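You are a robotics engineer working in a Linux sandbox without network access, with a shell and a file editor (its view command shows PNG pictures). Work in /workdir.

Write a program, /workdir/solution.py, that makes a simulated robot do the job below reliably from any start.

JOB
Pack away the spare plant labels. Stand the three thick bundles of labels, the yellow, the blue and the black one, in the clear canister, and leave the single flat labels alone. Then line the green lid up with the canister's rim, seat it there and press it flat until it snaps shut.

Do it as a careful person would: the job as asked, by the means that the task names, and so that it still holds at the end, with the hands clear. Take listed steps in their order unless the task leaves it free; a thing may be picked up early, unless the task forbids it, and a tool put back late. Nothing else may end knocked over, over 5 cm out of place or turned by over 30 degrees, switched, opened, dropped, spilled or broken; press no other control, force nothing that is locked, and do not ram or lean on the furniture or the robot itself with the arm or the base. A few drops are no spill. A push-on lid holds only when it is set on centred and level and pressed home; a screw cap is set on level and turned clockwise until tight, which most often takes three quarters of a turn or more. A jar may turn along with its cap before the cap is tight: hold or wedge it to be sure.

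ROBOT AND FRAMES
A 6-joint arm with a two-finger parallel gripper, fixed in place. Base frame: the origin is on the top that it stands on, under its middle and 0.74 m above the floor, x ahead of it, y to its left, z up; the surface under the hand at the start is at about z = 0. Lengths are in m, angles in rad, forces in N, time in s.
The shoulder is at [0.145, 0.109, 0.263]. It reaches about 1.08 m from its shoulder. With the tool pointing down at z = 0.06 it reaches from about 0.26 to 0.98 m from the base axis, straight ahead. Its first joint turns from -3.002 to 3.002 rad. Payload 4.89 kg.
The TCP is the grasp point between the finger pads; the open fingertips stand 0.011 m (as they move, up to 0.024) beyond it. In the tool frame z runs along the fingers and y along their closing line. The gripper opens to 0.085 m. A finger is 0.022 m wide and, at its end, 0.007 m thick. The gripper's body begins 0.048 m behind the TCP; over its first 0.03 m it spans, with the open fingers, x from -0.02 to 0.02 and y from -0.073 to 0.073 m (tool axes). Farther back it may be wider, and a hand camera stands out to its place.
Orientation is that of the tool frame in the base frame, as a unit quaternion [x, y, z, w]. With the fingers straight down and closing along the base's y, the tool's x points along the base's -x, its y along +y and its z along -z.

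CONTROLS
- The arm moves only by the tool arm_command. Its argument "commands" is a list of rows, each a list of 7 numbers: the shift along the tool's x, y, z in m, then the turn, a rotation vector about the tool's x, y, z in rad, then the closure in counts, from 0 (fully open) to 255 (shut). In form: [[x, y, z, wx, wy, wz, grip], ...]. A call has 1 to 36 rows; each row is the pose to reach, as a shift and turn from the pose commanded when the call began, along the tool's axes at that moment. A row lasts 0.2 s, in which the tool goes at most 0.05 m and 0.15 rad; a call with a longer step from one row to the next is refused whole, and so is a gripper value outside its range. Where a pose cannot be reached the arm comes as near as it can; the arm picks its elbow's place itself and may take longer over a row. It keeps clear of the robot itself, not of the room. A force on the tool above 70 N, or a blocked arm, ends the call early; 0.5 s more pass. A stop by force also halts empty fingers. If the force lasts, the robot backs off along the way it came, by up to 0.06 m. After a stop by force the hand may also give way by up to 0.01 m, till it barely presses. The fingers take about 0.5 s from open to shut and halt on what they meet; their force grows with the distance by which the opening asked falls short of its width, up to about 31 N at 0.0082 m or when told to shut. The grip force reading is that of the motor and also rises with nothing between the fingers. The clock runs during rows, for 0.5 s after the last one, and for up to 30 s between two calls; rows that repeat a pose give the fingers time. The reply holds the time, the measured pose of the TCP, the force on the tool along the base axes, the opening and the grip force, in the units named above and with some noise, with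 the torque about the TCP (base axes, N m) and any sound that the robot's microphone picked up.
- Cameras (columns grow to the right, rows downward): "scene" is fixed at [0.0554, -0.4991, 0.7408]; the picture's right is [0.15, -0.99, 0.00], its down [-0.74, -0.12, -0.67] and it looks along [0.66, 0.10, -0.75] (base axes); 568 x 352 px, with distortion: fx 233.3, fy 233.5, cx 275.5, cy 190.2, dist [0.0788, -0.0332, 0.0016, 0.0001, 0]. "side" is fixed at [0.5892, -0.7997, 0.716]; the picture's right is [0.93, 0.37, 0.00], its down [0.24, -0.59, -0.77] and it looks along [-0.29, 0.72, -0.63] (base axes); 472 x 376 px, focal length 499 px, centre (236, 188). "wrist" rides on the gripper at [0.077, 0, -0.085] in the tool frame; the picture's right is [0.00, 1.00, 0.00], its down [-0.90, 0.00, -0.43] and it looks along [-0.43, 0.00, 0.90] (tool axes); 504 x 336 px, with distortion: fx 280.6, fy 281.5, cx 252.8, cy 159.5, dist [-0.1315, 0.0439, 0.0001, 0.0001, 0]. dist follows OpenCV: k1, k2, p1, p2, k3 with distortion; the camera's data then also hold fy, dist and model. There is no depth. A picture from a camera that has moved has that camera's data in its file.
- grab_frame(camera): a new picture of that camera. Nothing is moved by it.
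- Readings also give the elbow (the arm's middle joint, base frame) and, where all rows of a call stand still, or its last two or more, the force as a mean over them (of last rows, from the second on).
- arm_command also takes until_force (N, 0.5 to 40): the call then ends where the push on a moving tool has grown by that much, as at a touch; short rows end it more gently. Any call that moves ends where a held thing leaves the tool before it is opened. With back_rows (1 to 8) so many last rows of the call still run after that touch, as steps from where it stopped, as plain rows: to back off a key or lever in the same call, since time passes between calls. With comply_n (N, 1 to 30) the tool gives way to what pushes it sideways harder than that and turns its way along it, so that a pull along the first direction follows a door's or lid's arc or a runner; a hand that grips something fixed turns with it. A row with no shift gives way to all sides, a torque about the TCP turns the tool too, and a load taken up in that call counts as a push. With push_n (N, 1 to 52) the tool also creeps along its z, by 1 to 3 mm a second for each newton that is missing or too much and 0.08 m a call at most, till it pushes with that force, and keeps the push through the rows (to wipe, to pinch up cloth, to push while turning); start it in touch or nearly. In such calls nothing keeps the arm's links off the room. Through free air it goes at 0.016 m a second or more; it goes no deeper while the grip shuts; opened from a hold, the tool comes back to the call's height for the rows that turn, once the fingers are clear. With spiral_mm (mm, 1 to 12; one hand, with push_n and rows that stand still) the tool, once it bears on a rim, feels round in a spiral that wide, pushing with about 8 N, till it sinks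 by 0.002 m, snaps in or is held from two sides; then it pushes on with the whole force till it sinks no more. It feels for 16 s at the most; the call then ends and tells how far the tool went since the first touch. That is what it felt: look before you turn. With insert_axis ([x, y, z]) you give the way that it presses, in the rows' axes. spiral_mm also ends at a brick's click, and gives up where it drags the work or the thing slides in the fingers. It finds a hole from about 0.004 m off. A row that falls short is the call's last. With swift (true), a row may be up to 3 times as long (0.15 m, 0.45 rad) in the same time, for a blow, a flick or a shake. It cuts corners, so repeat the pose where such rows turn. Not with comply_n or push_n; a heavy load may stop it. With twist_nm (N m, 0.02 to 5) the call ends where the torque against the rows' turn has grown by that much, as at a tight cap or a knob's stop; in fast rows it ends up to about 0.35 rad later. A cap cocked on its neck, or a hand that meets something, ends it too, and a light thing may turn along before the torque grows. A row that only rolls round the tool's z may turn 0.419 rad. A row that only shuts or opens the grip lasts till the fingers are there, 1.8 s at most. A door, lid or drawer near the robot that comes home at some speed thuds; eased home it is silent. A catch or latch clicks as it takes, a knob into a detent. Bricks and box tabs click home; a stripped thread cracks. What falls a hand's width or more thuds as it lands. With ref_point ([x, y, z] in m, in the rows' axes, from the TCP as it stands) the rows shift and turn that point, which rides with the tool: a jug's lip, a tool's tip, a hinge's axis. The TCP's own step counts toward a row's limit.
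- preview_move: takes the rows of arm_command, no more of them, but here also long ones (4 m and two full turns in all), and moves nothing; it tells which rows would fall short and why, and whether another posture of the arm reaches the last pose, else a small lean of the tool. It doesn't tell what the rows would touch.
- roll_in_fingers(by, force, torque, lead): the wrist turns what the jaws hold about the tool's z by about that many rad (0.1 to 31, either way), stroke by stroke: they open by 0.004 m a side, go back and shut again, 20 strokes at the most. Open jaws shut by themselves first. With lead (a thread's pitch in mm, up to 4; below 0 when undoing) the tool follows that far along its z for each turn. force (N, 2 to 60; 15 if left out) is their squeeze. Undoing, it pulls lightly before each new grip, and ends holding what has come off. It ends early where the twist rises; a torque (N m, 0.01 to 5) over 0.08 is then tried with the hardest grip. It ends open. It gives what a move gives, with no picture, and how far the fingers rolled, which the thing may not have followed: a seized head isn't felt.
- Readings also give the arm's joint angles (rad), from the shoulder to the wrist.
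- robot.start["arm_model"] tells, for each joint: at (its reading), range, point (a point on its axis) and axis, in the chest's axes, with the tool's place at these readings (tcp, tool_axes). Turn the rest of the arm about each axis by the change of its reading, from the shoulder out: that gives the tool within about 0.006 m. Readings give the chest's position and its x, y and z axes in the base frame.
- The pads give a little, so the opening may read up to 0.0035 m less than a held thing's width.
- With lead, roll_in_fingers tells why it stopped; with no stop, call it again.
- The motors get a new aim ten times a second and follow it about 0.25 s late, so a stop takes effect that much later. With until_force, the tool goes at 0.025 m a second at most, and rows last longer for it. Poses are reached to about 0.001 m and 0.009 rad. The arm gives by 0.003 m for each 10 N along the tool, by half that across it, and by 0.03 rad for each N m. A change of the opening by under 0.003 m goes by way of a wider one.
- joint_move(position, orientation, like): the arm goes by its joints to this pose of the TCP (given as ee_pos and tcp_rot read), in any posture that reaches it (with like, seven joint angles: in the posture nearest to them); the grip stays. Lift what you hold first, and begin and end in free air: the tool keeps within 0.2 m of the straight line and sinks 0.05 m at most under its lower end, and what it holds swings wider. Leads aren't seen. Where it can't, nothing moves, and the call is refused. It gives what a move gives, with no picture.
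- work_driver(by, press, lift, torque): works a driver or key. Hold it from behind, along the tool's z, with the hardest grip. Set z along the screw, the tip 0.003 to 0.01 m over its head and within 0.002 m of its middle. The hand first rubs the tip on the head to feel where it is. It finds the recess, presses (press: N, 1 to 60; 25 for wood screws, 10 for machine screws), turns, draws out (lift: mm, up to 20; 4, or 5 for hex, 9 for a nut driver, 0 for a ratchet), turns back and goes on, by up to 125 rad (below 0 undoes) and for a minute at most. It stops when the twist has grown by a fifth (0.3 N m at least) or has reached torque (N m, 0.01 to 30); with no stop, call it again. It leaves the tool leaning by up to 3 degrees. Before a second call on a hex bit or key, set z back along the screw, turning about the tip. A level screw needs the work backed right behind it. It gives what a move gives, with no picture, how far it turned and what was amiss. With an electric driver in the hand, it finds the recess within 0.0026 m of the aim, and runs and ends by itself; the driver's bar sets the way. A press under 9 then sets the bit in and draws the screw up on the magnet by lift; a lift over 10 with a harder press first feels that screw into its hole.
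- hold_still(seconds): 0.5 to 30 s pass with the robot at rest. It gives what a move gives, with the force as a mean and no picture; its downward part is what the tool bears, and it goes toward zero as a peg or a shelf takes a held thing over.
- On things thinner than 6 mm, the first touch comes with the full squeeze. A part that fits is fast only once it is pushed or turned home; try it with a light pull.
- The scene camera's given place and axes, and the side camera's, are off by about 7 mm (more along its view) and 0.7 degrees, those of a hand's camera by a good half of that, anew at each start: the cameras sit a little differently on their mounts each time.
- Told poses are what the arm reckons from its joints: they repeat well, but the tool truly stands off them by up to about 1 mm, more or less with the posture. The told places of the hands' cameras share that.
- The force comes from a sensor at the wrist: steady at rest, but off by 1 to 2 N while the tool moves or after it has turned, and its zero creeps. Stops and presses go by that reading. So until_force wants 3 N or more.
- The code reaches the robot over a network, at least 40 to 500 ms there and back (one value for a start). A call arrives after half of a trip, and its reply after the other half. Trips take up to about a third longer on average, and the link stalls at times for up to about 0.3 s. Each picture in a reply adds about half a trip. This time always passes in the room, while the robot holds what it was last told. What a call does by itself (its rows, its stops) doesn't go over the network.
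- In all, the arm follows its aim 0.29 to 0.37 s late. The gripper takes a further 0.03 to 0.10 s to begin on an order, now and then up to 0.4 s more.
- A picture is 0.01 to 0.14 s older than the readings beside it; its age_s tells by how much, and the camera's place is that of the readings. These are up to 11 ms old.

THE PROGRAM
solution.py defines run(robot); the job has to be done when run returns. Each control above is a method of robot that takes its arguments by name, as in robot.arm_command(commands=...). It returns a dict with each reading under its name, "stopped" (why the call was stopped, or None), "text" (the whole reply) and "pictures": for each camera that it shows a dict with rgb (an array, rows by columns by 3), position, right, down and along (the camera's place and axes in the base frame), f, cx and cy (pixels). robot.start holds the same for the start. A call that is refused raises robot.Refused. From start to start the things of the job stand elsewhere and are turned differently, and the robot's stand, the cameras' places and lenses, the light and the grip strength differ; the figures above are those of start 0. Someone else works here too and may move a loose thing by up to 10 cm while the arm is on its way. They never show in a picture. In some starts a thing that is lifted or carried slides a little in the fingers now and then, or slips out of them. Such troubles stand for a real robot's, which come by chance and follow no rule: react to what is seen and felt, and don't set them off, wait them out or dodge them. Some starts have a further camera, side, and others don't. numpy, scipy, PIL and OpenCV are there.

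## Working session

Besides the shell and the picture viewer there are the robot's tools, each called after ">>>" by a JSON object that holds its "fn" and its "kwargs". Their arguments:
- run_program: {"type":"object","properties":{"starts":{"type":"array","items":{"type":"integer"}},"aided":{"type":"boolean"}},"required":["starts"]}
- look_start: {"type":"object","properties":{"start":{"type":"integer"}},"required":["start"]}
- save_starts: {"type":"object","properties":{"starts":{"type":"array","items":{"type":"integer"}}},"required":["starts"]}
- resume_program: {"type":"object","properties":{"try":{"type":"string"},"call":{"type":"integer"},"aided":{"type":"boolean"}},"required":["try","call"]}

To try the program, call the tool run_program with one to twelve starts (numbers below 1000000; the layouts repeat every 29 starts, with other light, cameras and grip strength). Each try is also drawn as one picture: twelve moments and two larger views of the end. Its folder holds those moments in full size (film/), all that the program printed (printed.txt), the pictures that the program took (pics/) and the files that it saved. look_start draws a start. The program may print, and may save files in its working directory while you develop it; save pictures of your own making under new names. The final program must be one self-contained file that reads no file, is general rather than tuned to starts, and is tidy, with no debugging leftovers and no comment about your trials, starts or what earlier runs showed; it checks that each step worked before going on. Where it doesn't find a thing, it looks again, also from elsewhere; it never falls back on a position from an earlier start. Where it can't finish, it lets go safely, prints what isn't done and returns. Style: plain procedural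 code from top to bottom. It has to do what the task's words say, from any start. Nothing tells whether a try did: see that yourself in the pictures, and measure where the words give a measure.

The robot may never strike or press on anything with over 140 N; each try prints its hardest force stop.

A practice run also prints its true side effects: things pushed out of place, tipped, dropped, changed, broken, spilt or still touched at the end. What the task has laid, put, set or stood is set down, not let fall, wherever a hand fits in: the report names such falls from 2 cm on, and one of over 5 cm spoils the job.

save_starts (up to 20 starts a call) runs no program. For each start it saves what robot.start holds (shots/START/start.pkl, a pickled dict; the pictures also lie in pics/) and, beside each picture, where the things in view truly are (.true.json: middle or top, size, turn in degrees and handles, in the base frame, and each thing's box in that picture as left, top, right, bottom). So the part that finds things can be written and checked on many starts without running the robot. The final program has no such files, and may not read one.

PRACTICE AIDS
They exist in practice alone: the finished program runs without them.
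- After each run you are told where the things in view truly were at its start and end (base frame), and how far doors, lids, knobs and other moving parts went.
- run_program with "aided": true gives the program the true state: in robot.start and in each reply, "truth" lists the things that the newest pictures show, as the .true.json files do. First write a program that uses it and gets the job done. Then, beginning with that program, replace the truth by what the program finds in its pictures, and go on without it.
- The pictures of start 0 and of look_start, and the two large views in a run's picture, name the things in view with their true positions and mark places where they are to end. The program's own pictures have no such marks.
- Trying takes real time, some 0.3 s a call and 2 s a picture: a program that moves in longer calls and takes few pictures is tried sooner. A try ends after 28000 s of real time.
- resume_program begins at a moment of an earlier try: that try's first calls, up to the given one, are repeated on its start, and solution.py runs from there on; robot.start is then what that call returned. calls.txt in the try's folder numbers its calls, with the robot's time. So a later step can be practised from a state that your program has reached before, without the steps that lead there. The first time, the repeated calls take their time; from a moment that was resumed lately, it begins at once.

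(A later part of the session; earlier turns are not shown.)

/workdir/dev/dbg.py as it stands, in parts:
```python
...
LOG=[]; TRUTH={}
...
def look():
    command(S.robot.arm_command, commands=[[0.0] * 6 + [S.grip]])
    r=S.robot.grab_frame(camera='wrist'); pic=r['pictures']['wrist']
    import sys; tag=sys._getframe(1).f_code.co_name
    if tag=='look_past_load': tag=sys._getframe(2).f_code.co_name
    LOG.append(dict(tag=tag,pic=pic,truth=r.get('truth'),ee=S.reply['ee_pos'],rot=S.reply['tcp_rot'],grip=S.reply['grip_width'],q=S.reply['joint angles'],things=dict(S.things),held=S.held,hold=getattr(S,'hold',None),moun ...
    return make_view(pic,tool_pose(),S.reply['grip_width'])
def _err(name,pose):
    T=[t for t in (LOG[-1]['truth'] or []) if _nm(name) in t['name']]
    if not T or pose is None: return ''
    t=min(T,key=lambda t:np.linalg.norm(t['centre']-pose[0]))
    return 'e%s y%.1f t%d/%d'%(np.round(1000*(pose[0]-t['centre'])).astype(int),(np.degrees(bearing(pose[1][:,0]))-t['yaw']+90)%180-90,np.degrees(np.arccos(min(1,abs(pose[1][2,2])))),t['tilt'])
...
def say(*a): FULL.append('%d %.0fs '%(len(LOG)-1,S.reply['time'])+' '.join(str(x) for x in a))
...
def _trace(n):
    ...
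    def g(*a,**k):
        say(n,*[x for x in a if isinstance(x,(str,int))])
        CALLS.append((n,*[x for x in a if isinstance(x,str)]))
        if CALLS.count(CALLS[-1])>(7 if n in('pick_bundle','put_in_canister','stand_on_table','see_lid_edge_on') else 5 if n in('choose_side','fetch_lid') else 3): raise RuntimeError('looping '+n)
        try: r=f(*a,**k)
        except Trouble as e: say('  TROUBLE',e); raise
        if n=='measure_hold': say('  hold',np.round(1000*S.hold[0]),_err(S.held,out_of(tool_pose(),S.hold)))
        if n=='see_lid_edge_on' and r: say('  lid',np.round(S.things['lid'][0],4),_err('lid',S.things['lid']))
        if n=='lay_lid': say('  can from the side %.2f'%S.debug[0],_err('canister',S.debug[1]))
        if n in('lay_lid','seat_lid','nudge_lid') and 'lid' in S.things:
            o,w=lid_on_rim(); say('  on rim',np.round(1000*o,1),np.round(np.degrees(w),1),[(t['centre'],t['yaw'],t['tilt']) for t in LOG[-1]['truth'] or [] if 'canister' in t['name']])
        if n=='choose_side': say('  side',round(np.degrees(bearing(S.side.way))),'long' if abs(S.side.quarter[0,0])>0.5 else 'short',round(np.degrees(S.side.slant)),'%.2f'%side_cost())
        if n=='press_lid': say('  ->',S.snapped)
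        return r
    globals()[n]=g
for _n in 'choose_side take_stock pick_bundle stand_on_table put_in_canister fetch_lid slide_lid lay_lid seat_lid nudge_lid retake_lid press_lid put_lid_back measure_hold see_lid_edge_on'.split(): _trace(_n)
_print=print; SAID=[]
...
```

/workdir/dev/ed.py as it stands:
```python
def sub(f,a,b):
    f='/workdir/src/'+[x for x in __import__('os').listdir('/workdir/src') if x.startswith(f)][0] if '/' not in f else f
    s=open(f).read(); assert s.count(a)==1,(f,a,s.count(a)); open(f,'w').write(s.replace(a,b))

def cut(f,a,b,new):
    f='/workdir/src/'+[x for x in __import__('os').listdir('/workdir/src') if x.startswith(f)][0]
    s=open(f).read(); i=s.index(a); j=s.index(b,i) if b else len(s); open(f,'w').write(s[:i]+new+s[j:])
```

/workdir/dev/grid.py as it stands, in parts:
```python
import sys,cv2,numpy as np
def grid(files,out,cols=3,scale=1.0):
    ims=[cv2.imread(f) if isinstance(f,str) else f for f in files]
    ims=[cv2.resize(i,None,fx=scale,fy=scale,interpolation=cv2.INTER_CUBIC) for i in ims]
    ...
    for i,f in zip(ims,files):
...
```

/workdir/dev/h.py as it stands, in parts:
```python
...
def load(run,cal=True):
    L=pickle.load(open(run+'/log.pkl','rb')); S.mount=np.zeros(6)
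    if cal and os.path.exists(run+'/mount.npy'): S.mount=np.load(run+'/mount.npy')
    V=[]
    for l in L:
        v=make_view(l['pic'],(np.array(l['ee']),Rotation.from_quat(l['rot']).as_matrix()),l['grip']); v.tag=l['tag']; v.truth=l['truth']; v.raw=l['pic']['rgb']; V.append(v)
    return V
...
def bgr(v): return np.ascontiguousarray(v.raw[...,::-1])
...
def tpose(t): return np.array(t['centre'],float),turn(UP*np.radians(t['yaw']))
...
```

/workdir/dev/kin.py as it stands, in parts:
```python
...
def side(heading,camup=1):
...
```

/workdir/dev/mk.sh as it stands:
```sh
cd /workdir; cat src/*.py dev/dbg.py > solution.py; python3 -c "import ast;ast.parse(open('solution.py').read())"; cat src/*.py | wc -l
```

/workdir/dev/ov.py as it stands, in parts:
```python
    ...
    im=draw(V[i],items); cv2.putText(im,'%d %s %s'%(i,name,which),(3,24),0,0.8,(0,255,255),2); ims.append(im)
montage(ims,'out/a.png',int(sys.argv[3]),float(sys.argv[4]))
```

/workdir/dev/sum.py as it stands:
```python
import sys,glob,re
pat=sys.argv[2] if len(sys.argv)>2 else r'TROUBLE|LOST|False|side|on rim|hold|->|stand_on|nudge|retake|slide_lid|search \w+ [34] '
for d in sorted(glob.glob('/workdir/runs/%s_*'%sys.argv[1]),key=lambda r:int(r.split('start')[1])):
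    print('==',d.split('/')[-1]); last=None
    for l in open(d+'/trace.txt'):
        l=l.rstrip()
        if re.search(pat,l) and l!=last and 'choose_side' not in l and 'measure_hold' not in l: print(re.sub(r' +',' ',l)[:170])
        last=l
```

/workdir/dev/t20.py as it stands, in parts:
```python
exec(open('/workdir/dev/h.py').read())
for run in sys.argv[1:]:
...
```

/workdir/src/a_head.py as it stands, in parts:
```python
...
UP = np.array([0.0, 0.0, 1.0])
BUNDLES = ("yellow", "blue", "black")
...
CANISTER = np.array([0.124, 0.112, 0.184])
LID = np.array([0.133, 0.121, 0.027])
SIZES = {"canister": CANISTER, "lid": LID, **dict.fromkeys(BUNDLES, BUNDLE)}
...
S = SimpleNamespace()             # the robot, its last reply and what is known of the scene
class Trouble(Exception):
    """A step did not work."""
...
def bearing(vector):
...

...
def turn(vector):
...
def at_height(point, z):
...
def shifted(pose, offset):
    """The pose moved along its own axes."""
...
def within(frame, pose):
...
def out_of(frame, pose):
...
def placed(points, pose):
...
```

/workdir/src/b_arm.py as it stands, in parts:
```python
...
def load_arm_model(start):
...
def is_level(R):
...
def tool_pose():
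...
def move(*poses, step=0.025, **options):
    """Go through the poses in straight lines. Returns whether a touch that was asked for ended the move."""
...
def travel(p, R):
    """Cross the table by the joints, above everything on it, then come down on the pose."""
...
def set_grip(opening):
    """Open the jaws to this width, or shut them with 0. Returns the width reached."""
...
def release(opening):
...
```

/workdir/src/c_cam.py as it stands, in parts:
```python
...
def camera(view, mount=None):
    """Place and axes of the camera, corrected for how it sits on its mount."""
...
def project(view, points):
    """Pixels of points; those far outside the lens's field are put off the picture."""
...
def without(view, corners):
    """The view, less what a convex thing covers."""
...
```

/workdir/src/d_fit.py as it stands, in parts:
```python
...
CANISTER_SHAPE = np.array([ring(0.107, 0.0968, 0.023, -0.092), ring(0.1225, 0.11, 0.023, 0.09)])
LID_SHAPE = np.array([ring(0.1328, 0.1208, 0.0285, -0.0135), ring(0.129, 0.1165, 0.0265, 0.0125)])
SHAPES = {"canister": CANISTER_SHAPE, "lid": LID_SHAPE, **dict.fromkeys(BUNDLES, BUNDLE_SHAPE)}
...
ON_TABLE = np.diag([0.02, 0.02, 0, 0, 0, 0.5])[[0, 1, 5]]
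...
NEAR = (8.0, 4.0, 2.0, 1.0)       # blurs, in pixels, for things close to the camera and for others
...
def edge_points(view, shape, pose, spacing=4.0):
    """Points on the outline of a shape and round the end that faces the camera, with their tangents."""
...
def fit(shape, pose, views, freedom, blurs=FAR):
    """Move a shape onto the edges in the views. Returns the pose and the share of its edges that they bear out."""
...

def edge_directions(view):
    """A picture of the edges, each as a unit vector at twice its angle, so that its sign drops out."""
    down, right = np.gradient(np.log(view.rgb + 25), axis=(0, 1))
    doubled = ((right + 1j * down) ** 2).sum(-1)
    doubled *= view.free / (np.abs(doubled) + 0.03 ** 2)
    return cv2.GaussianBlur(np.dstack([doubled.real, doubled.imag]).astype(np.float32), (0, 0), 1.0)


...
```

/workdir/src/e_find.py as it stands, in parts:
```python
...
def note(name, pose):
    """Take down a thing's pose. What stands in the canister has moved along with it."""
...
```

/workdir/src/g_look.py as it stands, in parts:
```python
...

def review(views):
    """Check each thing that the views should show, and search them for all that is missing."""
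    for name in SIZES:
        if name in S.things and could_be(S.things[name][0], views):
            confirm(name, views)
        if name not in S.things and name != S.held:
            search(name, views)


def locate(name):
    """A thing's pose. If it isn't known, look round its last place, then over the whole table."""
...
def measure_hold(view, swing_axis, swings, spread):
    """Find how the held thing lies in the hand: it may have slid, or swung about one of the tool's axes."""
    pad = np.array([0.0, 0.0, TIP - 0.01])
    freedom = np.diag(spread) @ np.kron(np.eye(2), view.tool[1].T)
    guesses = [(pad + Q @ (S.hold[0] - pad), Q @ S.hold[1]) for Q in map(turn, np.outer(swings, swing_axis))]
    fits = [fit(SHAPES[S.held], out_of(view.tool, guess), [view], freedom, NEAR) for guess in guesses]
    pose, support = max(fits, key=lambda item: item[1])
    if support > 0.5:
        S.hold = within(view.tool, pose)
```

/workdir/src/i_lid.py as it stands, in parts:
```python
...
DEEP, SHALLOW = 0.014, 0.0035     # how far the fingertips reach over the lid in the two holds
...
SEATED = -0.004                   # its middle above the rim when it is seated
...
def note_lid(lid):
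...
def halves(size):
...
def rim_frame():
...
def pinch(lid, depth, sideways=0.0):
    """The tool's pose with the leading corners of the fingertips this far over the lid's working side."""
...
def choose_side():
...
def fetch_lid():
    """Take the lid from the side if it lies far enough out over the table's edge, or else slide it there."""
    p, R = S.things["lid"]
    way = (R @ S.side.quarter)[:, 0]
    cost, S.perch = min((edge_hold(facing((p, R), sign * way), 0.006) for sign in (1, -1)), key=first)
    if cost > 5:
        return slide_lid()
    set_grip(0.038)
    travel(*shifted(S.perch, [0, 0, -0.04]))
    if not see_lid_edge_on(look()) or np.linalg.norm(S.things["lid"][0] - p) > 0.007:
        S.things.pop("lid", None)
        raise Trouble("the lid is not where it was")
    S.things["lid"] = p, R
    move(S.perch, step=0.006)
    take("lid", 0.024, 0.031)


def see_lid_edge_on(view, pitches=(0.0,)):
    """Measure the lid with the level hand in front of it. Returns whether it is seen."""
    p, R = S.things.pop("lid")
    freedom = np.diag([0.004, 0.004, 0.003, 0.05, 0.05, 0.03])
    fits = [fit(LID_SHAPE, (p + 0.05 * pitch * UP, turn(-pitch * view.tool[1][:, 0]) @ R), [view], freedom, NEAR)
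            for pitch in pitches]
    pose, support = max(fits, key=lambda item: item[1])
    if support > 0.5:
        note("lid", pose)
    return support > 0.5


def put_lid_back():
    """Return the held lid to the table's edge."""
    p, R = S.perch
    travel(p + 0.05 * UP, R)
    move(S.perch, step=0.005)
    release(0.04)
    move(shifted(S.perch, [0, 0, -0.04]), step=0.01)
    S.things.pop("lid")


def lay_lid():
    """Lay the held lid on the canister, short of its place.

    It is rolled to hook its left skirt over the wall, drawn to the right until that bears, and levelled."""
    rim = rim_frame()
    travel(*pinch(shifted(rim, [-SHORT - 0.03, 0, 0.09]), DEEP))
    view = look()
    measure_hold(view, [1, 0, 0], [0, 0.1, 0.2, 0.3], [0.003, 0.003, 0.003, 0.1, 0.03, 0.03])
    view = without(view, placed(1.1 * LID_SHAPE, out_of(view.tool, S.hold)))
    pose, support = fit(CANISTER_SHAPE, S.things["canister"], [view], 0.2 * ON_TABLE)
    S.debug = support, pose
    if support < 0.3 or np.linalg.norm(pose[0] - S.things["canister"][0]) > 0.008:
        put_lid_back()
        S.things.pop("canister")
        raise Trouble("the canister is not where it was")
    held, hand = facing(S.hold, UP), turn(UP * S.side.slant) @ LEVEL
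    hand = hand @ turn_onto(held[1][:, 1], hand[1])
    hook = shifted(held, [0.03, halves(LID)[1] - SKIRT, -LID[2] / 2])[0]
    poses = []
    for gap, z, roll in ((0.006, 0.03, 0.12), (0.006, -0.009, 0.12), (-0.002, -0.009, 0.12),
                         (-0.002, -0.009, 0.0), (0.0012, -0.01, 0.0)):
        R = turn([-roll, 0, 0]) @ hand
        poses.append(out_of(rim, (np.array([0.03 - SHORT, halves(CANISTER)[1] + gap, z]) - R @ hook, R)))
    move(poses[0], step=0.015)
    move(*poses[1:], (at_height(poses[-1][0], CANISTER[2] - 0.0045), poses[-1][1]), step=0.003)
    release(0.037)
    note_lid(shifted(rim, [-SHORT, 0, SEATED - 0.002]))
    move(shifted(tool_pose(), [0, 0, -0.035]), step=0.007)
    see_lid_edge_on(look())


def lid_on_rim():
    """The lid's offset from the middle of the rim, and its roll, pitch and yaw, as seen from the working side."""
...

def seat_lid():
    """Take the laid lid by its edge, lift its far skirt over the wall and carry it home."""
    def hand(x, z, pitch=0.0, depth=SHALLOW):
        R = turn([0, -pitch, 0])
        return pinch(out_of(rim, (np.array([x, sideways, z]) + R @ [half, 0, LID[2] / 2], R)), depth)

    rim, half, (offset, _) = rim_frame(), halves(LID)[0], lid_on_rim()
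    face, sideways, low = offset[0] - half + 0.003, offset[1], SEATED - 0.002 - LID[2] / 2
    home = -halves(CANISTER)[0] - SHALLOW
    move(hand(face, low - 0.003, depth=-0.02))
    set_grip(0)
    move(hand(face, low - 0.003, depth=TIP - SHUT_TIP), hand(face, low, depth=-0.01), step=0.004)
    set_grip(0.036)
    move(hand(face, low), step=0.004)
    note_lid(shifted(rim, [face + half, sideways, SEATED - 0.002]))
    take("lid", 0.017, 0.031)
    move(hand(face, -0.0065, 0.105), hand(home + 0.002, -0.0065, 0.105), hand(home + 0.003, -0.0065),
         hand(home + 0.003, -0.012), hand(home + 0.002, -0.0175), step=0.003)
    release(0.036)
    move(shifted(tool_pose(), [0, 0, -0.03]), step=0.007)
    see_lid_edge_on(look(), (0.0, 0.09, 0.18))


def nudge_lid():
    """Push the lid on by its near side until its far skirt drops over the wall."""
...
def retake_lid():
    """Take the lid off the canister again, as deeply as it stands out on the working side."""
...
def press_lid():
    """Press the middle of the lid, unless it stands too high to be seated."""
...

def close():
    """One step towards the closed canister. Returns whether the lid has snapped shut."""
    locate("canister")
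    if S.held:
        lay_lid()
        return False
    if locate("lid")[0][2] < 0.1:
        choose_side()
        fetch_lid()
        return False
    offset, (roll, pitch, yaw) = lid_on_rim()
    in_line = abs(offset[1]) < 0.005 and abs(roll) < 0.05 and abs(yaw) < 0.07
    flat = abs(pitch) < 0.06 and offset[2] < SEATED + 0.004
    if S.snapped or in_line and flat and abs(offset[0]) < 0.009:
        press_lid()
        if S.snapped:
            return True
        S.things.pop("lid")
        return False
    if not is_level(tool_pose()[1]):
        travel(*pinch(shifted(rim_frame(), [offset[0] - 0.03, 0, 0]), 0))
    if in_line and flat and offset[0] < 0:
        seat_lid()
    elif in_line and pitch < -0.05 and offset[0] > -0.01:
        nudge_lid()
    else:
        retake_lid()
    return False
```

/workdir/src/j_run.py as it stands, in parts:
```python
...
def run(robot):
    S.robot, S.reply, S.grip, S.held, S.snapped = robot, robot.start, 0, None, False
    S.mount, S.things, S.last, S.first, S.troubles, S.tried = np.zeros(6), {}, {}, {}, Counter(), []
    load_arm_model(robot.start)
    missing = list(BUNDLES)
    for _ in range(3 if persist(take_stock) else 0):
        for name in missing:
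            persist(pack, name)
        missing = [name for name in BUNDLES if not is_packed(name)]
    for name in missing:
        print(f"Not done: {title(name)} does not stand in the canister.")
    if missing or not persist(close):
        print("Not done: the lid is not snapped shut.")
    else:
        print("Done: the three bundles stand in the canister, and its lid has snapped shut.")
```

>>> {"fn": "run_program", "kwargs": {"starts": [5,7,8,10,11,12,13,15], "aided": true}}

```text
start 5: the program ran to its end; ended at 372 s after 200 calls; force stops 0; side effects: none; picture: runs/048_start5/film.png
truly, at the start (base frame, m): bundle of plant labels middle [0.461, -0.301, 0.069], turned 139.0 degrees; label canister middle [0.378, -0.433, 0.092], turned -133.0 degrees; bundle of plant labels middle [0.246, -0.277, 0.069], turned -157.0 degrees; bundle of plant labels middle [0.515, -0.142, 0.069], turned 33.0 degrees; canister lid middle [0.594, -0.042, 0.014], turned 135.0 degrees
truly, at the end (base frame, m): bundle of plant labels middle [0.404, -0.446, 0.073], turned 137.0 degrees; label canister middle [0.384, -0.425, 0.092], turned -133.0 degrees; bundle of plant labels middle [0.362, -0.406, 0.073], turned 137.0 degrees; bundle of plant labels middle [0.382, -0.425, 0.073], turned -44.0 degrees; canister lid middle [0.377, -0.433, 0.178], turned -133.0 degrees; soil block middle [0.154, -0.663, 0.026], turned 130.0 degrees; soil block middle [0.189, -0.703, 0.026], turned 132.0 degrees; soil block middle [0.115, -0.618, 0.026], turned 131.0 degrees; soil block middle [0.225, -0.744, 0.026], turned 131.0 degrees; soil block middle [0.078, -0.649, 0.026], turned 131.0 degrees
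truly, parts that move: plant mister trigger turns from 0 (shut) to 20 (open) degrees: -0 at the start, -0 to -0 on the way, -0 at the end; soil blocker plunger slides from 0 (shut) to 53 (open) mm: -0 at the start, -0 to -0 on the way, -0 at the end
the lid slipped out
m_frame
    p, R = facing(S.things["canister"], S.side.way)
                  ~~~~~~~~^^^^^^^^^^^^
KeyError: 'canister'

start 7: the program ran to its end; ended at 406 s after 227 calls; force stops 0; side effects: none; picture: runs/048_start7/film.png
truly, at the start (base frame, m): bundle of plant labels middle [0.598, 0.162, 0.069], turned -124.0 degrees; label canister middle [0.415, -0.216, 0.092], turned 78.0 degrees; bundle of plant labels middle [0.312, -0.234, 0.069], turned 94.0 degrees; bundle of plant labels middle [0.257, -0.182, 0.069], turned -34.0 degrees; plant label middle [0.458, -0.016, 0.001], turned -177.0 degrees; plant label middle [0.462, -0.049, 0.001], turned 178.0 degrees; plant label middle [0.466, -0.082, 0.001], turned -175.0 degrees; canister lid middle [0.45, 0.19, 0.014], turned 180.0 degrees; plant label middle [0.47, -0.115, 0.001], turned 178.0 degrees
truly, at the end (base frame, m): bundle of plant labels middle [0.445, -0.221, 0.073], turned 169.0 degrees; label canister middle [0.416, -0.214, 0.092], turned 79.0 degrees; bundle of plant labels middle [0.386, -0.209, 0.073], turned 169.0 degrees; bundle of plant labels middle [0.416, -0.214, 0.073], turned -11.0 degrees; canister lid middle [0.416, -0.214, 0.179], turned 79.0 degrees; plant label middle [0.47, -0.115, 0.001], turned 178.0 degrees; plant label middle [0.466, -0.082, 0.001], turned -175.0 degrees; plant label middle [0.462, -0.049, 0.001], turned 178.0 degrees; seed packet middle [0.371,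 -0.388, 0.001], turned -4.0 degrees; plant label middle [0.458, -0.016, 0.001], turned -177.0 degrees; wooden dibber middle [0.66, -0.067, 0.007], turned -96.0 degrees
truly, parts that move: soil blocker plunger slides from 0 (shut) to 53 (open) mm: -0 at the start, -0 to -0 on the way, -0 at the end; plant mister trigger turns from 0 (shut) to 20 (open) degrees: -0 at the start, -0 to -0 on the way, -0 at the end
the black bundle slipped out
Done: the three bundles stand in the canister, and its lid has snapped shut.

start 8: the program ran to its end; ended at 329 s after 182 calls; force stops 0; side effects: none; picture: runs/048_start8/film.png
truly, at the start (base frame, m): bundle of plant labels middle [0.727, -0.137, 0.069], turned -163.0 degrees; label canister middle [0.319, -0.325, 0.092], turned -18.0 degrees; bundle of plant labels middle [0.229, -0.226, 0.069], turned -98.0 degrees; bundle of plant labels middle [0.39, -0.064, 0.069], turned -52.0 degrees
truly, at the end (base frame, m): bundle of plant labels middle [0.332, -0.295, 0.073], turned 70.0 degrees; label canister middle [0.32, -0.322, 0.092], turned -19.0 degrees; bundle of plant labels middle [0.312, -0.347, 0.073], turned -110.0 degrees; bundle of plant labels middle [0.323, -0.322, 0.073], turned -109.0 degrees; canister lid middle [0.32, -0.322, 0.179], turned -19.0 degrees; plant label middle [0.392, -0.272, 0.001], turned 133.0 degrees; plant label middle [0.413, -0.246, 0.001], turned 140.0 degrees; plant label middle [0.433, -0.22, 0.001], turned 133.0 degrees; plant label middle [0.454, -0.194, 0.001], turned 138.0 degrees; seed packet middle [0.129, -0.395, 0.001], turned -49.0 degrees; wooden dibber middle [0.56, -0.373, 0.007], turned -141.0 degrees; marker cap middle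 [0.528, -0.532, 0.01], turned 131.0 degrees; garden marker middle [0.487, -0.567, 0.009], turned 131.0 degrees
truly, parts that move: plant mister trigger turns from 0 (shut) to 20 (open) degrees: -0 at the start, -0 to -0 on the way, -0 at the end; soil blocker plunger slides from 0 (shut) to 53 (open) mm: -0 at the start, -0 to -0 on the way, -0 at the end
Done: the three bundles stand in the canister, and its lid has snapped shut.

start 10: the program ran to its end; ended at 400 s after 213 calls; force stops 0; side effects: none; picture: runs/048_start10/film.png
truly, at the start (base frame, m): bundle of plant labels middle [0.542, -0.27, 0.069], turned 124.0 degrees; label canister middle [0.261, -0.578, 0.092], turned -167.0 degrees; bundle of plant labels middle [0.192, -0.493, 0.069], turned -131.0 degrees; bundle of plant labels middle [0.369, -0.126, 0.069], turned -21.0 degrees; plant label middle [0.357, -0.308, 0.001], turned 133.0 degrees
truly, at the end (base frame, m): bundle of plant labels middle [0.271, -0.61, 0.073], turned 103.0 degrees; label canister middle [0.262, -0.58, 0.092], turned -167.0 degrees; bundle of plant labels middle [0.258, -0.554, 0.073], turned -78.0 degrees; bundle of plant labels middle [0.263, -0.581, 0.073], turned -77.0 degrees; canister lid middle [0.262, -0.58, 0.179], turned -166.0 degrees; soil block middle [0.119, -0.698, 0.026], turned 130.0 degrees; soil block middle [0.154, -0.739, 0.026], turned 132.0 degrees; soil block middle [0.079, -0.653, 0.026], turned 131.0 degrees; garden marker middle [0.452, -0.602, 0.009], turned 131.0 degrees; soil block middle [0.189, -0.78, 0.026], turned 131.0 degrees; soil block middle [0.082, -0.729, 0.026], turned 132.0 degrees; soil block middle [0.117, -0.77, 0.026],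 turned 131.0 degrees; seed packet middle [0.405, -0.75, 0.02], turned 140.0 degrees; soil block middle [0.043, -0.684, 0.026], turned 131.0 degrees; marker cap middle [0.493, -0.567, 0.01], turned 131.0 degrees; soil block middle [0.152, -0.81, 0.026], turned 132.0 degrees
truly, parts that move: plant mister trigger turns from 0 (shut) to 20 (open) degrees: -0 at the start, -0 to -0 on the way, -0 at the end; soil blocker plunger slides from 0 (shut) to 53 (open) mm: -0 at the start, -0 to -0 on the way, -0 at the end
Done: the three bundles stand in the canister, and its lid has snapped shut.

start 11: the program ran to its end; ended at 322 s after 185 calls; force stops 0; side effects: none; picture: runs/048_start11/film.png
truly, at the start (base frame, m): bundle of plant labels middle [0.745, -0.127, 0.069], turned 1.0 degrees; label canister middle [0.367, -0.491, 0.092], turned 44.0 degrees; bundle of plant labels middle [0.347, -0.374, 0.069], turned 133.0 degrees; bundle of plant labels middle [0.557, -0.226, 0.069], turned -93.0 degrees; canister lid middle [0.594, -0.042, 0.014], turned 135.0 degrees
truly, at the end (base frame, m): bundle of plant labels middle [0.39, -0.512, 0.073], turned -45.0 degrees; label canister middle [0.368, -0.49, 0.092], turned 44.0 degrees; bundle of plant labels middle [0.348, -0.472, 0.073], turned 134.0 degrees; bundle of plant labels middle [0.368, -0.492, 0.073], turned -45.0 degrees; canister lid middle [0.368, -0.49, 0.179], turned -136.0 degrees; garden marker middle [0.487, -0.567, 0.009], turned 131.0 degrees; marker cap middle [0.528, -0.532, 0.01], turned 131.0 degrees; plant label middle [0.392, -0.272, 0.001], turned 133.0 degrees; seed packet middle [0.441, -0.715, 0.02], turned 140.0 degrees; wooden dibber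 middle [0.56, -0.373, 0.007], turned -141.0 degrees; soil block middle [0.154, -0.663, 0.026], turned 130.0 degrees; soil block middle [0.189, -0.703, 0.026], turned 132.0 degrees; plant label middle [0.413, -0.246, 0.001], turned 140.0 degrees; soil block middle [0.115, -0.618, 0.026], turned 131.0 degrees; soil block middle [0.225, -0.744, 0.026], turned 131.0 degrees; seed packet middle [0.382, -0.758, 0.003], turned 79.0 degrees
truly, parts that move: plant mister trigger turns from 0 (shut) to 20 (open) degrees: -0 at the start, -0 to -0 on the way, -0 at the end
Done: the three bundles stand in the canister, and its lid has snapped shut.

start 12: the program ran to its end; ended at 418 s after 229 calls; force stops 0; side effects: none; picture: runs/048_start12/film.png
truly, at the start (base frame, m): bundle of plant labels middle [0.613, -0.141, 0.069], turned 144.0 degrees; label canister middle [0.609, -0.252, 0.092], turned -154.0 degrees; bundle of plant labels middle [0.3, -0.176, 0.069], turned 154.0 degrees; bundle of plant labels middle [0.348, -0.093, 0.069], turned -41.0 degrees; plant mister trigger middle [0.829, 0.235, 0.18], turned to -0.0 degrees (shut 0.0, open 20.0)
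truly, at the end (base frame, m): bundle of plant labels middle [0.628, -0.282, 0.073], turned 119.0 degrees; label canister middle [0.613, -0.257, 0.092], turned -151.0 degrees; bundle of plant labels middle [0.598, -0.23, 0.073], turned 119.0 degrees; bundle of plant labels middle [0.613, -0.256, 0.073], turned -61.0 degrees; canister lid middle [0.608, -0.246, 0.178], turned -151.0 degrees; garden marker middle [0.745, -0.257, 0.009], turned 176.0 degrees; marker cap middle [0.749, -0.203, 0.01], turned 176.0 degrees
truly, parts that move: plant mister trigger turns from 0 (shut) to 20 (open) degrees: -0 at the start, -0 to -0 on the way, -0 at the end; soil blocker plunger slides from 0 (shut) to 53 (open) mm: -0 at the start, -0 to -0 on the way, -0 at the end
m_frame
    p, R = facing(S.things["canister"], S.side.way)
                  ~~~~~~~~^^^^^^^^^^^^
KeyError: 'canister'

start 13: the program ran to its end; ended at 386 s after 213 calls; force stops 0; side effects: none; picture: runs/048_start13/film.png
truly, at the start (base frame, m): bundle of plant labels middle [0.55, -0.344, 0.069], turned 91.0 degrees; label canister middle [0.279, -0.41, 0.092], turned 39.0 degrees; bundle of plant labels middle [0.154, -0.273, 0.069], turned 29.0 degrees; bundle of plant labels middle [0.405, -0.136, 0.069], turned 64.0 degrees; canister lid middle [0.523, -0.113, 0.014], turned 135.0 degrees
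truly, at the end (base frame, m): bundle of plant labels middle [0.301, -0.43, 0.073], turned 130.0 degrees; label canister middle [0.281, -0.408, 0.092], turned 40.0 degrees; bundle of plant labels middle [0.263, -0.386, 0.073], turned 129.0 degrees; bundle of plant labels middle [0.281, -0.409, 0.073], turned -50.0 degrees; canister lid middle [0.281, -0.408, 0.179], turned 39.0 degrees; plant label middle [0.322, -0.343, 0.001], turned 133.0 degrees; plant label middle [0.342, -0.317, 0.001], turned 140.0 degrees; plant label middle [0.363, -0.291, 0.001], turned 133.0 degrees; plant label middle [0.383, -0.264, 0.001], turned 138.0 degrees; wooden dibber middle [0.49, -0.443, 0.007], turned -141.0 degrees; seed packet middle [0.059, -0.466, 0.001], turned -49.0 degrees; marker cap middle [0.457, -0.603, 0.01], turned 131.0 degrees; garden marker middle [0.416, -0.638, 0.009], turned 131.0 degrees
truly, parts that move: plant mister trigger turns from 0 (shut) to 20 (open) degrees: -0 at the start, -0 to -0 on the way, -0 at the end
the yellow bundle slipped out
Done: the three bundles stand in the canister, and its lid has snapped shut.

start 15: the program ran to its end; ended at 453 s after 236 calls; force stops 0; side effects: none; picture: runs/048_start15/film.png
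truly, at the start (base frame, m): bundle of plant labels middle [0.455, -0.091, 0.069], turned 151.0 degrees; label canister middle [0.45, -0.435, 0.092], turned 26.0 degrees; bundle of plant labels middle [0.31, -0.267, 0.069], turned -28.0 degrees; bundle of plant labels middle [0.571, -0.221, 0.069], turned -10.0 degrees
truly, at the end (base frame, m): bundle of plant labels middle [0.469, -0.46, 0.073], turned 116.0 degrees; label canister middle [0.455, -0.434, 0.092], turned 26.0 degrees; bundle of plant labels middle [0.445, -0.411, 0.073], turned -65.0 degrees; bundle of plant labels middle [0.458, -0.436, 0.073], turned -64.0 degrees; canister lid middle [0.448, -0.438, 0.178], turned -154.0 degrees; garden marker middle [0.487, -0.567, 0.009], turned 131.0 degrees
truly, parts that move: plant mister trigger turns from 0 (shut) to 20 (open) degrees: -0 at the start, -0 to -0 on the way, -0 at the end; seed packet flap turns from 0 (shut) to 180 (open) degrees: 0 at the start, 0 to 0 on the way, 0 at the end
the black bundle slipped out
the lid slipped out
m_frame
    p, R = facing(S.things["canister"], S.side.way)
                  ~~~~~~~~^^^^^^^^^^^^
KeyError: 'canister'
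```

```bash
cd /workdir; python3 dev/sum.py 048
```

```text
== 048_start5
28 227s side 48 long 0 0.00
28 227s slide_lid
30 264s side 48 long 0 0.00
32 293s hold [-1. -1. 74.] e[ 0 -2 -1] y0.7 t1/0
33 306s can from the side 0.57 e[6 2 0] y2.7 t0/0
33 306s on rim [-19.1 -2.4 -6.4] [-0.2 0.4 -0.6] [([0.378, -0.433, 0.092], -133.0, 0), ([0.363, -0.447, 0.178], -133.0, 0)]
34 327s on rim [ 7.4 -5. -2.8] [-0.3 -1.5 -1.4] [([0.381, -0.429, 0.092], -133.0, 0), ([0.381, -0.429, 0.18], -134.0, 0)]
34 327s retake_lid
35 343s hold [ 1. 1. 89.] e[ 2 -1 0] y-1.3 t3/3
35 350s TROUBLE the lid slipped out
38 371s confirm canister 0.27 e[ 3 -9 0] y-1.2 t0/0 LOST
38 371s search canister 3 False 0.15/0.00
38 371s search lid 3 True 0.61/0.14 [ 0.378 -0.433 0.178] e[1 0 0] y0.2 t1/0
38 371s confirm yellow 0.06 e[ 5 -21 0] y2.6 t0/0 LOST
38 371s search yellow 3 False 0.21/0.19
38 371s confirm blue 0.00 e[ 3 -11 0] y-4.4 t0/0 LOST
38 371s search blue 3 False 0.45/0.42
38 371s confirm black 0.04 e[-15 4 0] y-0.2 t0/0 LOST
38 371s search black 3 False 0.00/0.00
 offset, R = within(rim_frame(), facing(S.things["lid"], S.side.way))
 p, R = facing(S.things["canister"], S.side.way)
== 048_start7
20 140s confirm canister 0.39 e[1 0 0] y-2.5 t0/0 LOST
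23 158s search canister 3 True 0.66/0.33 [ 0.416 -0.217 0.092] e[ 1 -1 0] y-0.2 t0/0
29 213s stand_on_table
29 222s TROUBLE the black bundle slipped out
32 243s search black 3 True 0.82/0.52 [ 0.259 -0.343 0.069] e[ 0 -1 0] y0.9 t0/0
36 286s side 76 long 15 0.52
36 286s slide_lid
38 312s side 76 long 15 0.52
40 340s hold [-15. -7. 72.] e[ 2 -1 -2] y-2.8 t7/6
41 355s can from the side 0.54 e[-1 3 0] y-0.1 t0/0
41 355s on rim [-19.5 -1.4 -5.4] [-0.4 0.1 -1.5] [([0.415, -0.217, 0.092], 79.0, 0), ([0.41, -0.236, 0.178], 79.0, 0)]
42 375s on rim [ 3. -1.4 1.1] [-0.6 -4.3 -1.3] [([0.416, -0.214, 0.092], 79.0, 0), ([0.416, -0.214, 0.18], 79.0, 0)]
42 375s nudge_lid
43 386s on rim [ 3. -1.6 -3.9] [-0.2 0.1 -2. ] [([0.416, -0.214, 0.092], 79.0, 0), ([0.416, -0.214, 0.18], 79.0, 0)]
44 406s -> True
== 048_start8
28 218s side 70 short 0 0.00
28 218s slide_lid
30 245s side 70 short 0 0.00
32 274s hold [-3. -1. 71.] e[3 1 0] y-1.6 t1/1
33 287s can from the side 0.52 e[4 3 0] y1.0 t0/0
33 287s on rim [-18.6 -3.7 -5.2] [-0.3 -1. -1. ] [([0.32, -0.324, 0.092], -19.0, 0), ([0.311, -0.347, 0.178], -19.0, 0)]
34 308s on rim [ 7.4 -2.8 -3.3] [-0.2 -1.2 -0.7] [([0.32, -0.322, 0.092], -19.0, 0), ([0.32, -0.322, 0.18], -19.0, 0)]
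35 328s -> True
== 048_start10
26 199s stand_on_table
29 234s search black 3 True 0.87/0.31 [ 0.109 -0.531 0.069] e[1 0 0] y-0.2 t0/0
33 277s side -77 short -25 0.87
33 277s slide_lid
35 306s side -77 short -25 0.87
37 340s hold [21. 0. 71.] e[ 0 -1 0] y-1.7 t0/0
38 353s can from the side 0.64 e[-3 -4 0] y-3.0 t0/0
38 353s on rim [-22.9 1.7 -5.8] [0.4 0.3 1.2] [([0.261, -0.578, 0.092], -166.0, 0), ([0.257, -0.556, 0.178], -166.0, 0)]
39 375s on rim [ 1.4 2.3 -3.8] [0.3 0.3 1.1] [([0.262, -0.58, 0.092], -167.0, 0), ([0.262, -0.58, 0.18], -166.0, 0)]
40 400s -> True
== 048_start11
28 211s side 46 long -10 0.35
28 211s slide_lid
30 242s side 46 long -10 0.35
32 269s hold [ 8. -2. 75.] e[ 1 -2 -1] y1.9 t0/0
33 283s can from the side 0.57 e[5 2 0] y2.1 t0/0
33 283s on rim [-18.4 -1.5 -6.3] [0. 0.2 1.4] [([0.366, -0.492, 0.092], 45.0, 0), ([0.351, -0.507, 0.178], -135.0, 0)]
34 303s on rim [ 5.8 -2. -4.1] [-0.1 -0.1 1. ] [([0.368, -0.49, 0.092], 44.0, 0), ([0.368, -0.49, 0.18], -136.0, 0)]
35 322s -> True
== 048_start12
18 121s stand_on_table
21 153s search yellow 3 True 0.75/0.30 [ 0.593 -0.103 0.069] e[1 0 0] y0.5 t0/0
33 277s side -62 short 5 0.17
33 277s slide_lid
35 303s side -62 short 5 0.17
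37 336s hold [-6. 1. 70.] e[-1 -1 0] y-2.5 t1/1
38 349s can from the side 0.52 e[ 3 -4 0] y-2.1 t0/0
38 349s on rim [-23.8 -0.7 -6.3] [0.3 1. 1.3] [([0.608, -0.252, 0.092], -153.0, 0), ([0.599, -0.234, 0.178], -152.0, 0)]
39 371s on rim [-5.2 -1.9 -6. ] [ 0.2 0.2 -2.3] [([0.612, -0.256, 0.092], -151.0, 0), ([0.607, -0.246, 0.178], -151.0, 0)]
40 400s -> False
43 418s confirm canister 0.29 e[-2 10 0] y0.1 t0/0 LOST
43 418s search canister 3 False 0.21/0.21
43 418s search lid 3 True 0.58/0.15 [ 0.608 -0.246 0.178] e[0 0 0] y0.2 t0/0
43 418s confirm yellow 0.06 e[-5 -6 0] y2.1 t0/0 LOST
43 418s search yellow 3 False 0.28/0.27
43 418s confirm blue 0.00 e[ 2 -12 0] y0.2 t0/0 LOST
43 418s search blue 3 False 0.43/0.38
43 418s confirm black 0.04 e[-1 27 0] y-0.7 t0/0 LOST
43 418s search black 3 False 0.38/0.00
 offset, R = within(rim_frame(), facing(S.things["lid"], S.side.way))
 p, R = facing(S.things["canister"], S.side.way)
== 048_start13
18 121s TROUBLE the yellow bundle slipped out
21 136s search yellow 3 True 0.79/0.31 [ 0.549 -0.341 0.069] e[0 1 0] y-0.8 t0/0
33 264s side 40 long 5 0.17
33 264s slide_lid
35 294s side 40 long 5 0.17
37 322s hold [-4. 0. 75.] e[0 0 0] y1.4 t0/1
38 335s can from the side 0.50 e[5 4 0] y2.4 t0/0
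38 335s on rim [-21.5 -0.3 -5.1] [-0.1 0.3 0.6] [([0.279, -0.411, 0.092], 39.0, 0), ([0.262, -0.424, 0.178], 39.0, 0)]
39 356s on rim [ 2.1 -0.2 3.3] [-0.4 -5.9 -0.8] [([0.281, -0.408, 0.092], 40.0, 0), ([0.281, -0.408, 0.18], 39.0, 0)]
39 356s nudge_lid
40 366s on rim [ 3.1 -0.2 -2.7] [-0.1 -0.7 0.3] [([0.281, -0.408, 0.092], 40.0, 0), ([0.281, -0.408, 0.18], 39.0, 0)]
41 386s -> True
== 048_start15
26 217s TROUBLE the black bundle slipped out
29 236s search black 3 True 0.87/0.32 [ 0.333 -0.398 0.014] e[ 2 0 -2] y0.4 t89/90
31 255s stand_on_table
34 292s search black 3 True 0.80/0.39 [ 0.309 -0.195 0.069] e[ 2 -1 0] y-0.5 t0/180
38 334s side 26 long 0 0.00
38 334s slide_lid
40 370s side 26 long 0 0.00
42 401s hold [-3. -0. 77.] e[ 2 -2 2] y-1.6 t1/1
43 415s can from the side 0.51 e[10 0 0] y2.0 t0/0
43 415s on rim [-20. -0.9 -5.6] [-0.3 0.7 0.8] [([0.45, -0.436, 0.092], 27.0, 0), ([0.432, -0.444, 0.178], -153.0, 0)]
43 430s TROUBLE the lid slipped out
46 453s confirm canister 0.30 e[-1 -1 0] y-0.3 t0/0 LOST
46 453s search canister 3 False 0.33/0.23
46 453s search lid 3 True 0.52/0.20 [ 0.451 -0.438 0.178] e[3 0 0] y-0.3 t1/0
46 453s confirm yellow 0.02 e[ -2 -28 0] y-0.7 t0/0 LOST
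46 453s search yellow 3 False 0.42/0.35
46 453s confirm blue 0.00 e[-20 -22 0] y-12.3 t0/180 LOST
46 453s search blue 3 False 0.57/0.52
46 453s confirm black 0.03 e[-16 10 0] y2.5 t0/180 LOST
46 453s search black 3 False 0.36/0.00
 offset, R = within(rim_frame(), facing(S.things["lid"], S.side.way))
 p, R = facing(S.things["canister"], S.side.way)
```

```bash
cd /workdir; cat > dev/ov2.py <<'E'
# usage: ov2.py "[(run,idx),...]" cols scale : true lid and canister
exec(open('/workdir/dev/h.py').read())
ims=[]
for run,i in eval(sys.argv[1]):
    run='runs/'+run; L=pickle.load(open(run+'/log.pkl','rb')); V=load(run,False); S.mount=L[i]['mount']
    items=[(SHAPES['lid' if 'lid' in t['name'] else 'canister'],tpose(t)) for t in L[i]['truth'] if 'canister' in t['name']]
    im=cv2.resize(bgr(V[i]),None,fx=2,fy=2,interpolation=cv2.INTER_CUBIC)
    for shape,pose in items:
        for p in project(V[i],edge_points(V[i],shape,pose,7)[0]): cv2.circle(im,(int((p[0]+.5)*2),int((p[1]+.5)*2)),1,(255,0,255),-1)
    im=im[60:620,:700]; cv2.putText(im,'%s %d'%(run[5:],i),(3,24),0,0.8,(0,255,255),2); ims.append(im)
montage(ims,'out/a.png',int(sys.argv[2]),float(sys.argv[3]))
E
python3 dev/ov2.py "[('048_start5',33),('048_start5',34),('048_start13',39),('048_start12',39)]" 2 1
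```

```text
(no output)
```

View /workdir/out/a.png

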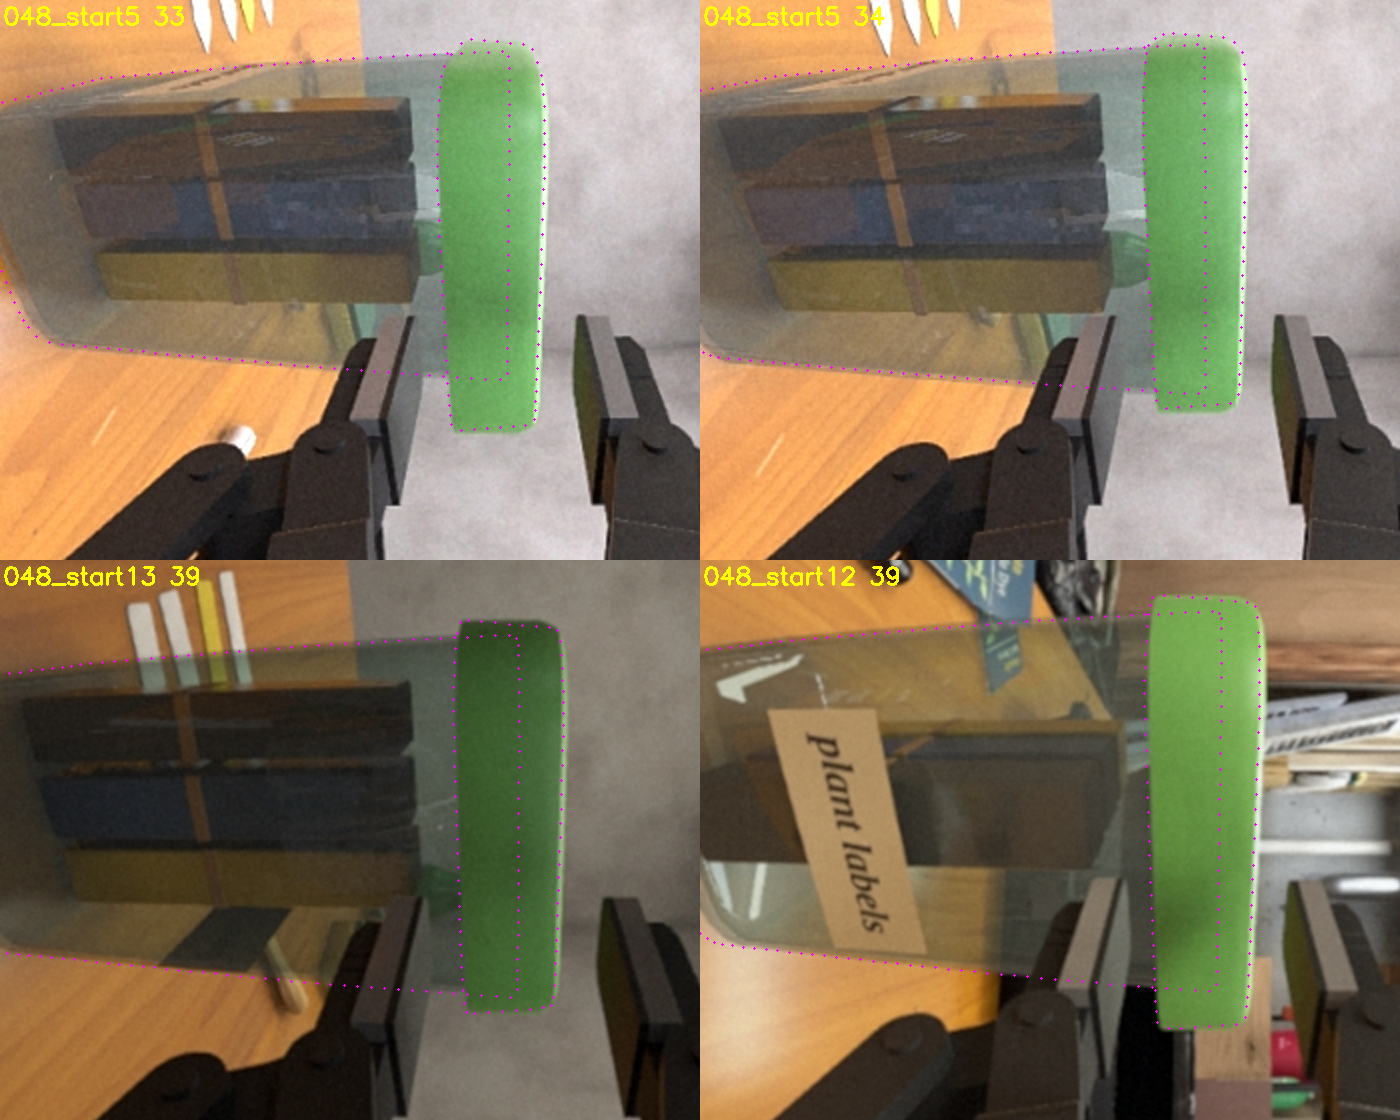

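```bash
cd /workdir; python3 - <<'E'
exec(open('dev/ed.py').read())
sub('g_','''def review(views):
    """Check each thing that the views should show, and search them for all that is missing."""
    for name in SIZES:
        if name in S.things''','''def is_covered():
    return "lid" in S.things and S.things["lid"][0][2] > CANISTER[2] / 2


def review(views):
    """Check each thing that the views should show, and search them for all that is missing."""
    for name in ("lid", "canister", *BUNDLES):
        if name != "lid" and is_covered():
            break
        if name in S.things''')
sub('i_','''    if not see_lid_edge_on(look()) or np.linalg.norm(S.things["lid"][0] - p) > 0.007:
        S.things.pop("lid", None)
        raise Trouble("the lid is not where it was")
    S.things["lid"] = p, R
''','''    pose, support = fit(LID_SHAPE, (p, R), [look()], 0.2 * ON_TABLE, NEAR)
    if support < 0.5 or np.linalg.norm(pose[0] - p) > 0.007:
        S.things.pop("lid")
        raise Trouble("the lid is not where it was")
''')
cut('i_','def see_lid_edge_on','def put_lid_back','')
sub('i_','''    move(shifted(tool_pose(), [0, 0, -0.035]), step=0.007)
    see_lid_edge_on(look())
''','''    move(shifted(tool_pose(), [0, 0, -0.035]), step=0.007)
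''')
sub('i_','''def seat_lid():''','''def inspect_lid():
    """Measure the canister and the lid that lies on it, from two heights on the working side."""
    p, R = S.things.pop("lid")
    under = at_height(p, CANISTER[2] / 2), turn(UP * bearing(R[:, 0]))
    places = [S.last["canister"], under, (under[0] + 0.018 * S.side.way, under[1])]
    places = [pose for pose in places if np.linalg.norm(pose[0] - under[0]) < 0.06]
    note("canister", places[0])
    back = min(within(rim_frame(), (p, R))[0][0], 0.0) - 0.03
    high, low = (pinch(shifted(rim_frame(), [back, 0, z]), 0) for z in (0.055, SEATED))
    if is_level(tool_pose()[1]):
        move(high)
    else:
        travel(*high)
    views = [look()]
    move(low)
    views.append(look())
    across = np.cross(S.side.way, UP)
    lid, support = best_fit(LID_SHAPE, [(p + 0.05 * pitch * UP, turn(pitch * across) @ R) for pitch in (0, 0.14)],
                            views, np.diag([0.01, 0.01, 0.004, 0.05, 0.05, 0.03]))
    if support < 0.5:
        raise Trouble("the lid is not where it was")
    note("lid", lid)
    views = [without(view, placed(1.05 * LID_SHAPE, lid)) for view in views]
    canister, support = best_fit(CANISTER_SHAPE, places, views, 0.1 * ON_TABLE * [[5], [5], [1]])
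    S.debug = support, canister
    if support < 0.3:
        raise Trouble("the canister does not show under the lid")
    note("canister", canister)


def seat_lid():''')
sub('i_','''    face, sideways, low = offset[0] - half + 0.003, offset[1], SEATED - 0.002 - LID[2] / 2
    home = -halves(CANISTER)[0] - SHALLOW
''','''    face, sideways, low = offset[0] - half + 0.002, offset[1], SEATED - 0.002 - LID[2] / 2
    home = np.clip(offset[0] + 0.012, 0, 0.002) - halves(CANISTER)[0] - SHALLOW
''')
sub('i_','''    release(0.036)
    move(shifted(tool_pose(), [0, 0, -0.03]), step=0.007)
    see_lid_edge_on(look(), (0.0, 0.09, 0.18))
''','''    release(0.036)
    note_lid(shifted(rim, [0.003, sideways, SEATED]))
    move(shifted(tool_pose(), [0, 0, -0.03]), step=0.007)
''')
sub('i_','''    set_grip(0.036)
    see_lid_edge_on(look(), (0.0, -0.09, -0.18))
''','''    set_grip(0.036)
''')
cut('i_','def close():','','''def close():
    """One step towards the closed canister. Returns whether the lid has been pressed and has snapped shut."""
    if S.held or locate("lid")[0][2] < CANISTER[2] / 2:
        locate("canister")
        if S.held:
            lay_lid()
        else:
            choose_side()
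            fetch_lid()
        return False
    if not S.snapped:
        inspect_lid()
    offset, (roll, pitch, yaw) = lid_on_rim()
    if S.snapped or S.may_press and np.abs(offset - SEATED * UP).max() < 0.005 and max(abs(roll), abs(pitch)) < 0.06:
        press_lid()
        S.may_press = False
        return S.snapped
    if abs(offset[1]) > 0.006 or abs(roll) > 0.06 or abs(yaw) > 0.09:
        retake_lid()
    elif pitch < -0.06 and offset[0] > -0.01:
        nudge_lid()
    else:
        seat_lid()
    S.may_press = True
    return False


''')
sub('d_','''def edge_directions(view):''','''def best_fit(shape, guesses, views, freedom):
    """The best of the fits, from several guesses, to a thing that is close to the camera."""
    return max((fit(shape, guess, views, freedom, NEAR) for guess in guesses), key=lambda item: item[1])


def edge_directions(view):''')
sub('g_','''    fits = [fit(SHAPES[S.held], out_of(view.tool, guess), [view], freedom, NEAR) for guess in guesses]
    pose, support = max(fits, key=lambda item: item[1])
''','''    pose, support = best_fit(SHAPES[S.held], [out_of(view.tool, guess) for guess in guesses], [view], freedom)
''')
sub('j_','''    load_arm_model(robot.start)
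''','''    S.may_press = True
    load_arm_model(robot.start)
''')
d='/workdir/dev/dbg.py'
sub(d,"""        if n=='see_lid_edge_on' and r: say('  lid',np.round(S.things['lid'][0],4),_err('lid',S.things['lid']))
""","")
sub(d,"""        if n=='lay_lid': say('  can from the side %.2f'%S.debug[0],_err('canister',S.debug[1]))
        if n in('lay_lid','seat_lid','nudge_lid') and 'lid' in S.things:
            o,w=lid_on_rim(); say('  on rim',np.round(1000*o,1),np.round(np.degrees(w),1),[(t['centre'],t['yaw'],t['tilt']) for t in LOG[-1]['truth'] or [] if 'canister' in t['name']])
""","""        if n=='inspect_lid':
            o,w=lid_on_rim(); T={('lid' in t['name']):t for t in LOG[-1]['truth'] or [] if 'canister' in t['name']}
            tr=np.round(1000*rim_frame()[1].T@(np.array(T[True]['centre'])-T[False]['centre']-0.092*UP),1) if len(T)==2 else ''
            say('  on rim',np.round(1000*o,1),np.round(np.degrees(w),1),'true',tr,'| lid',_err('lid',S.things['lid']),'| can %.2f'%S.debug[0],_err('canister',S.things['canister']))
""")
sub(d,"measure_hold see_lid_edge_on'","measure_hold inspect_lid'")
sub(d,"'see_lid_edge_on') else","'inspect_lid','seat_lid') else")
sub('i_','''    S.debug = support, pose
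''','')
E
sed -i 's/|side|on rim|hold|/|side|on rim|/' dev/sum.py; sh dev/mk.sh
```

```text
1420
```

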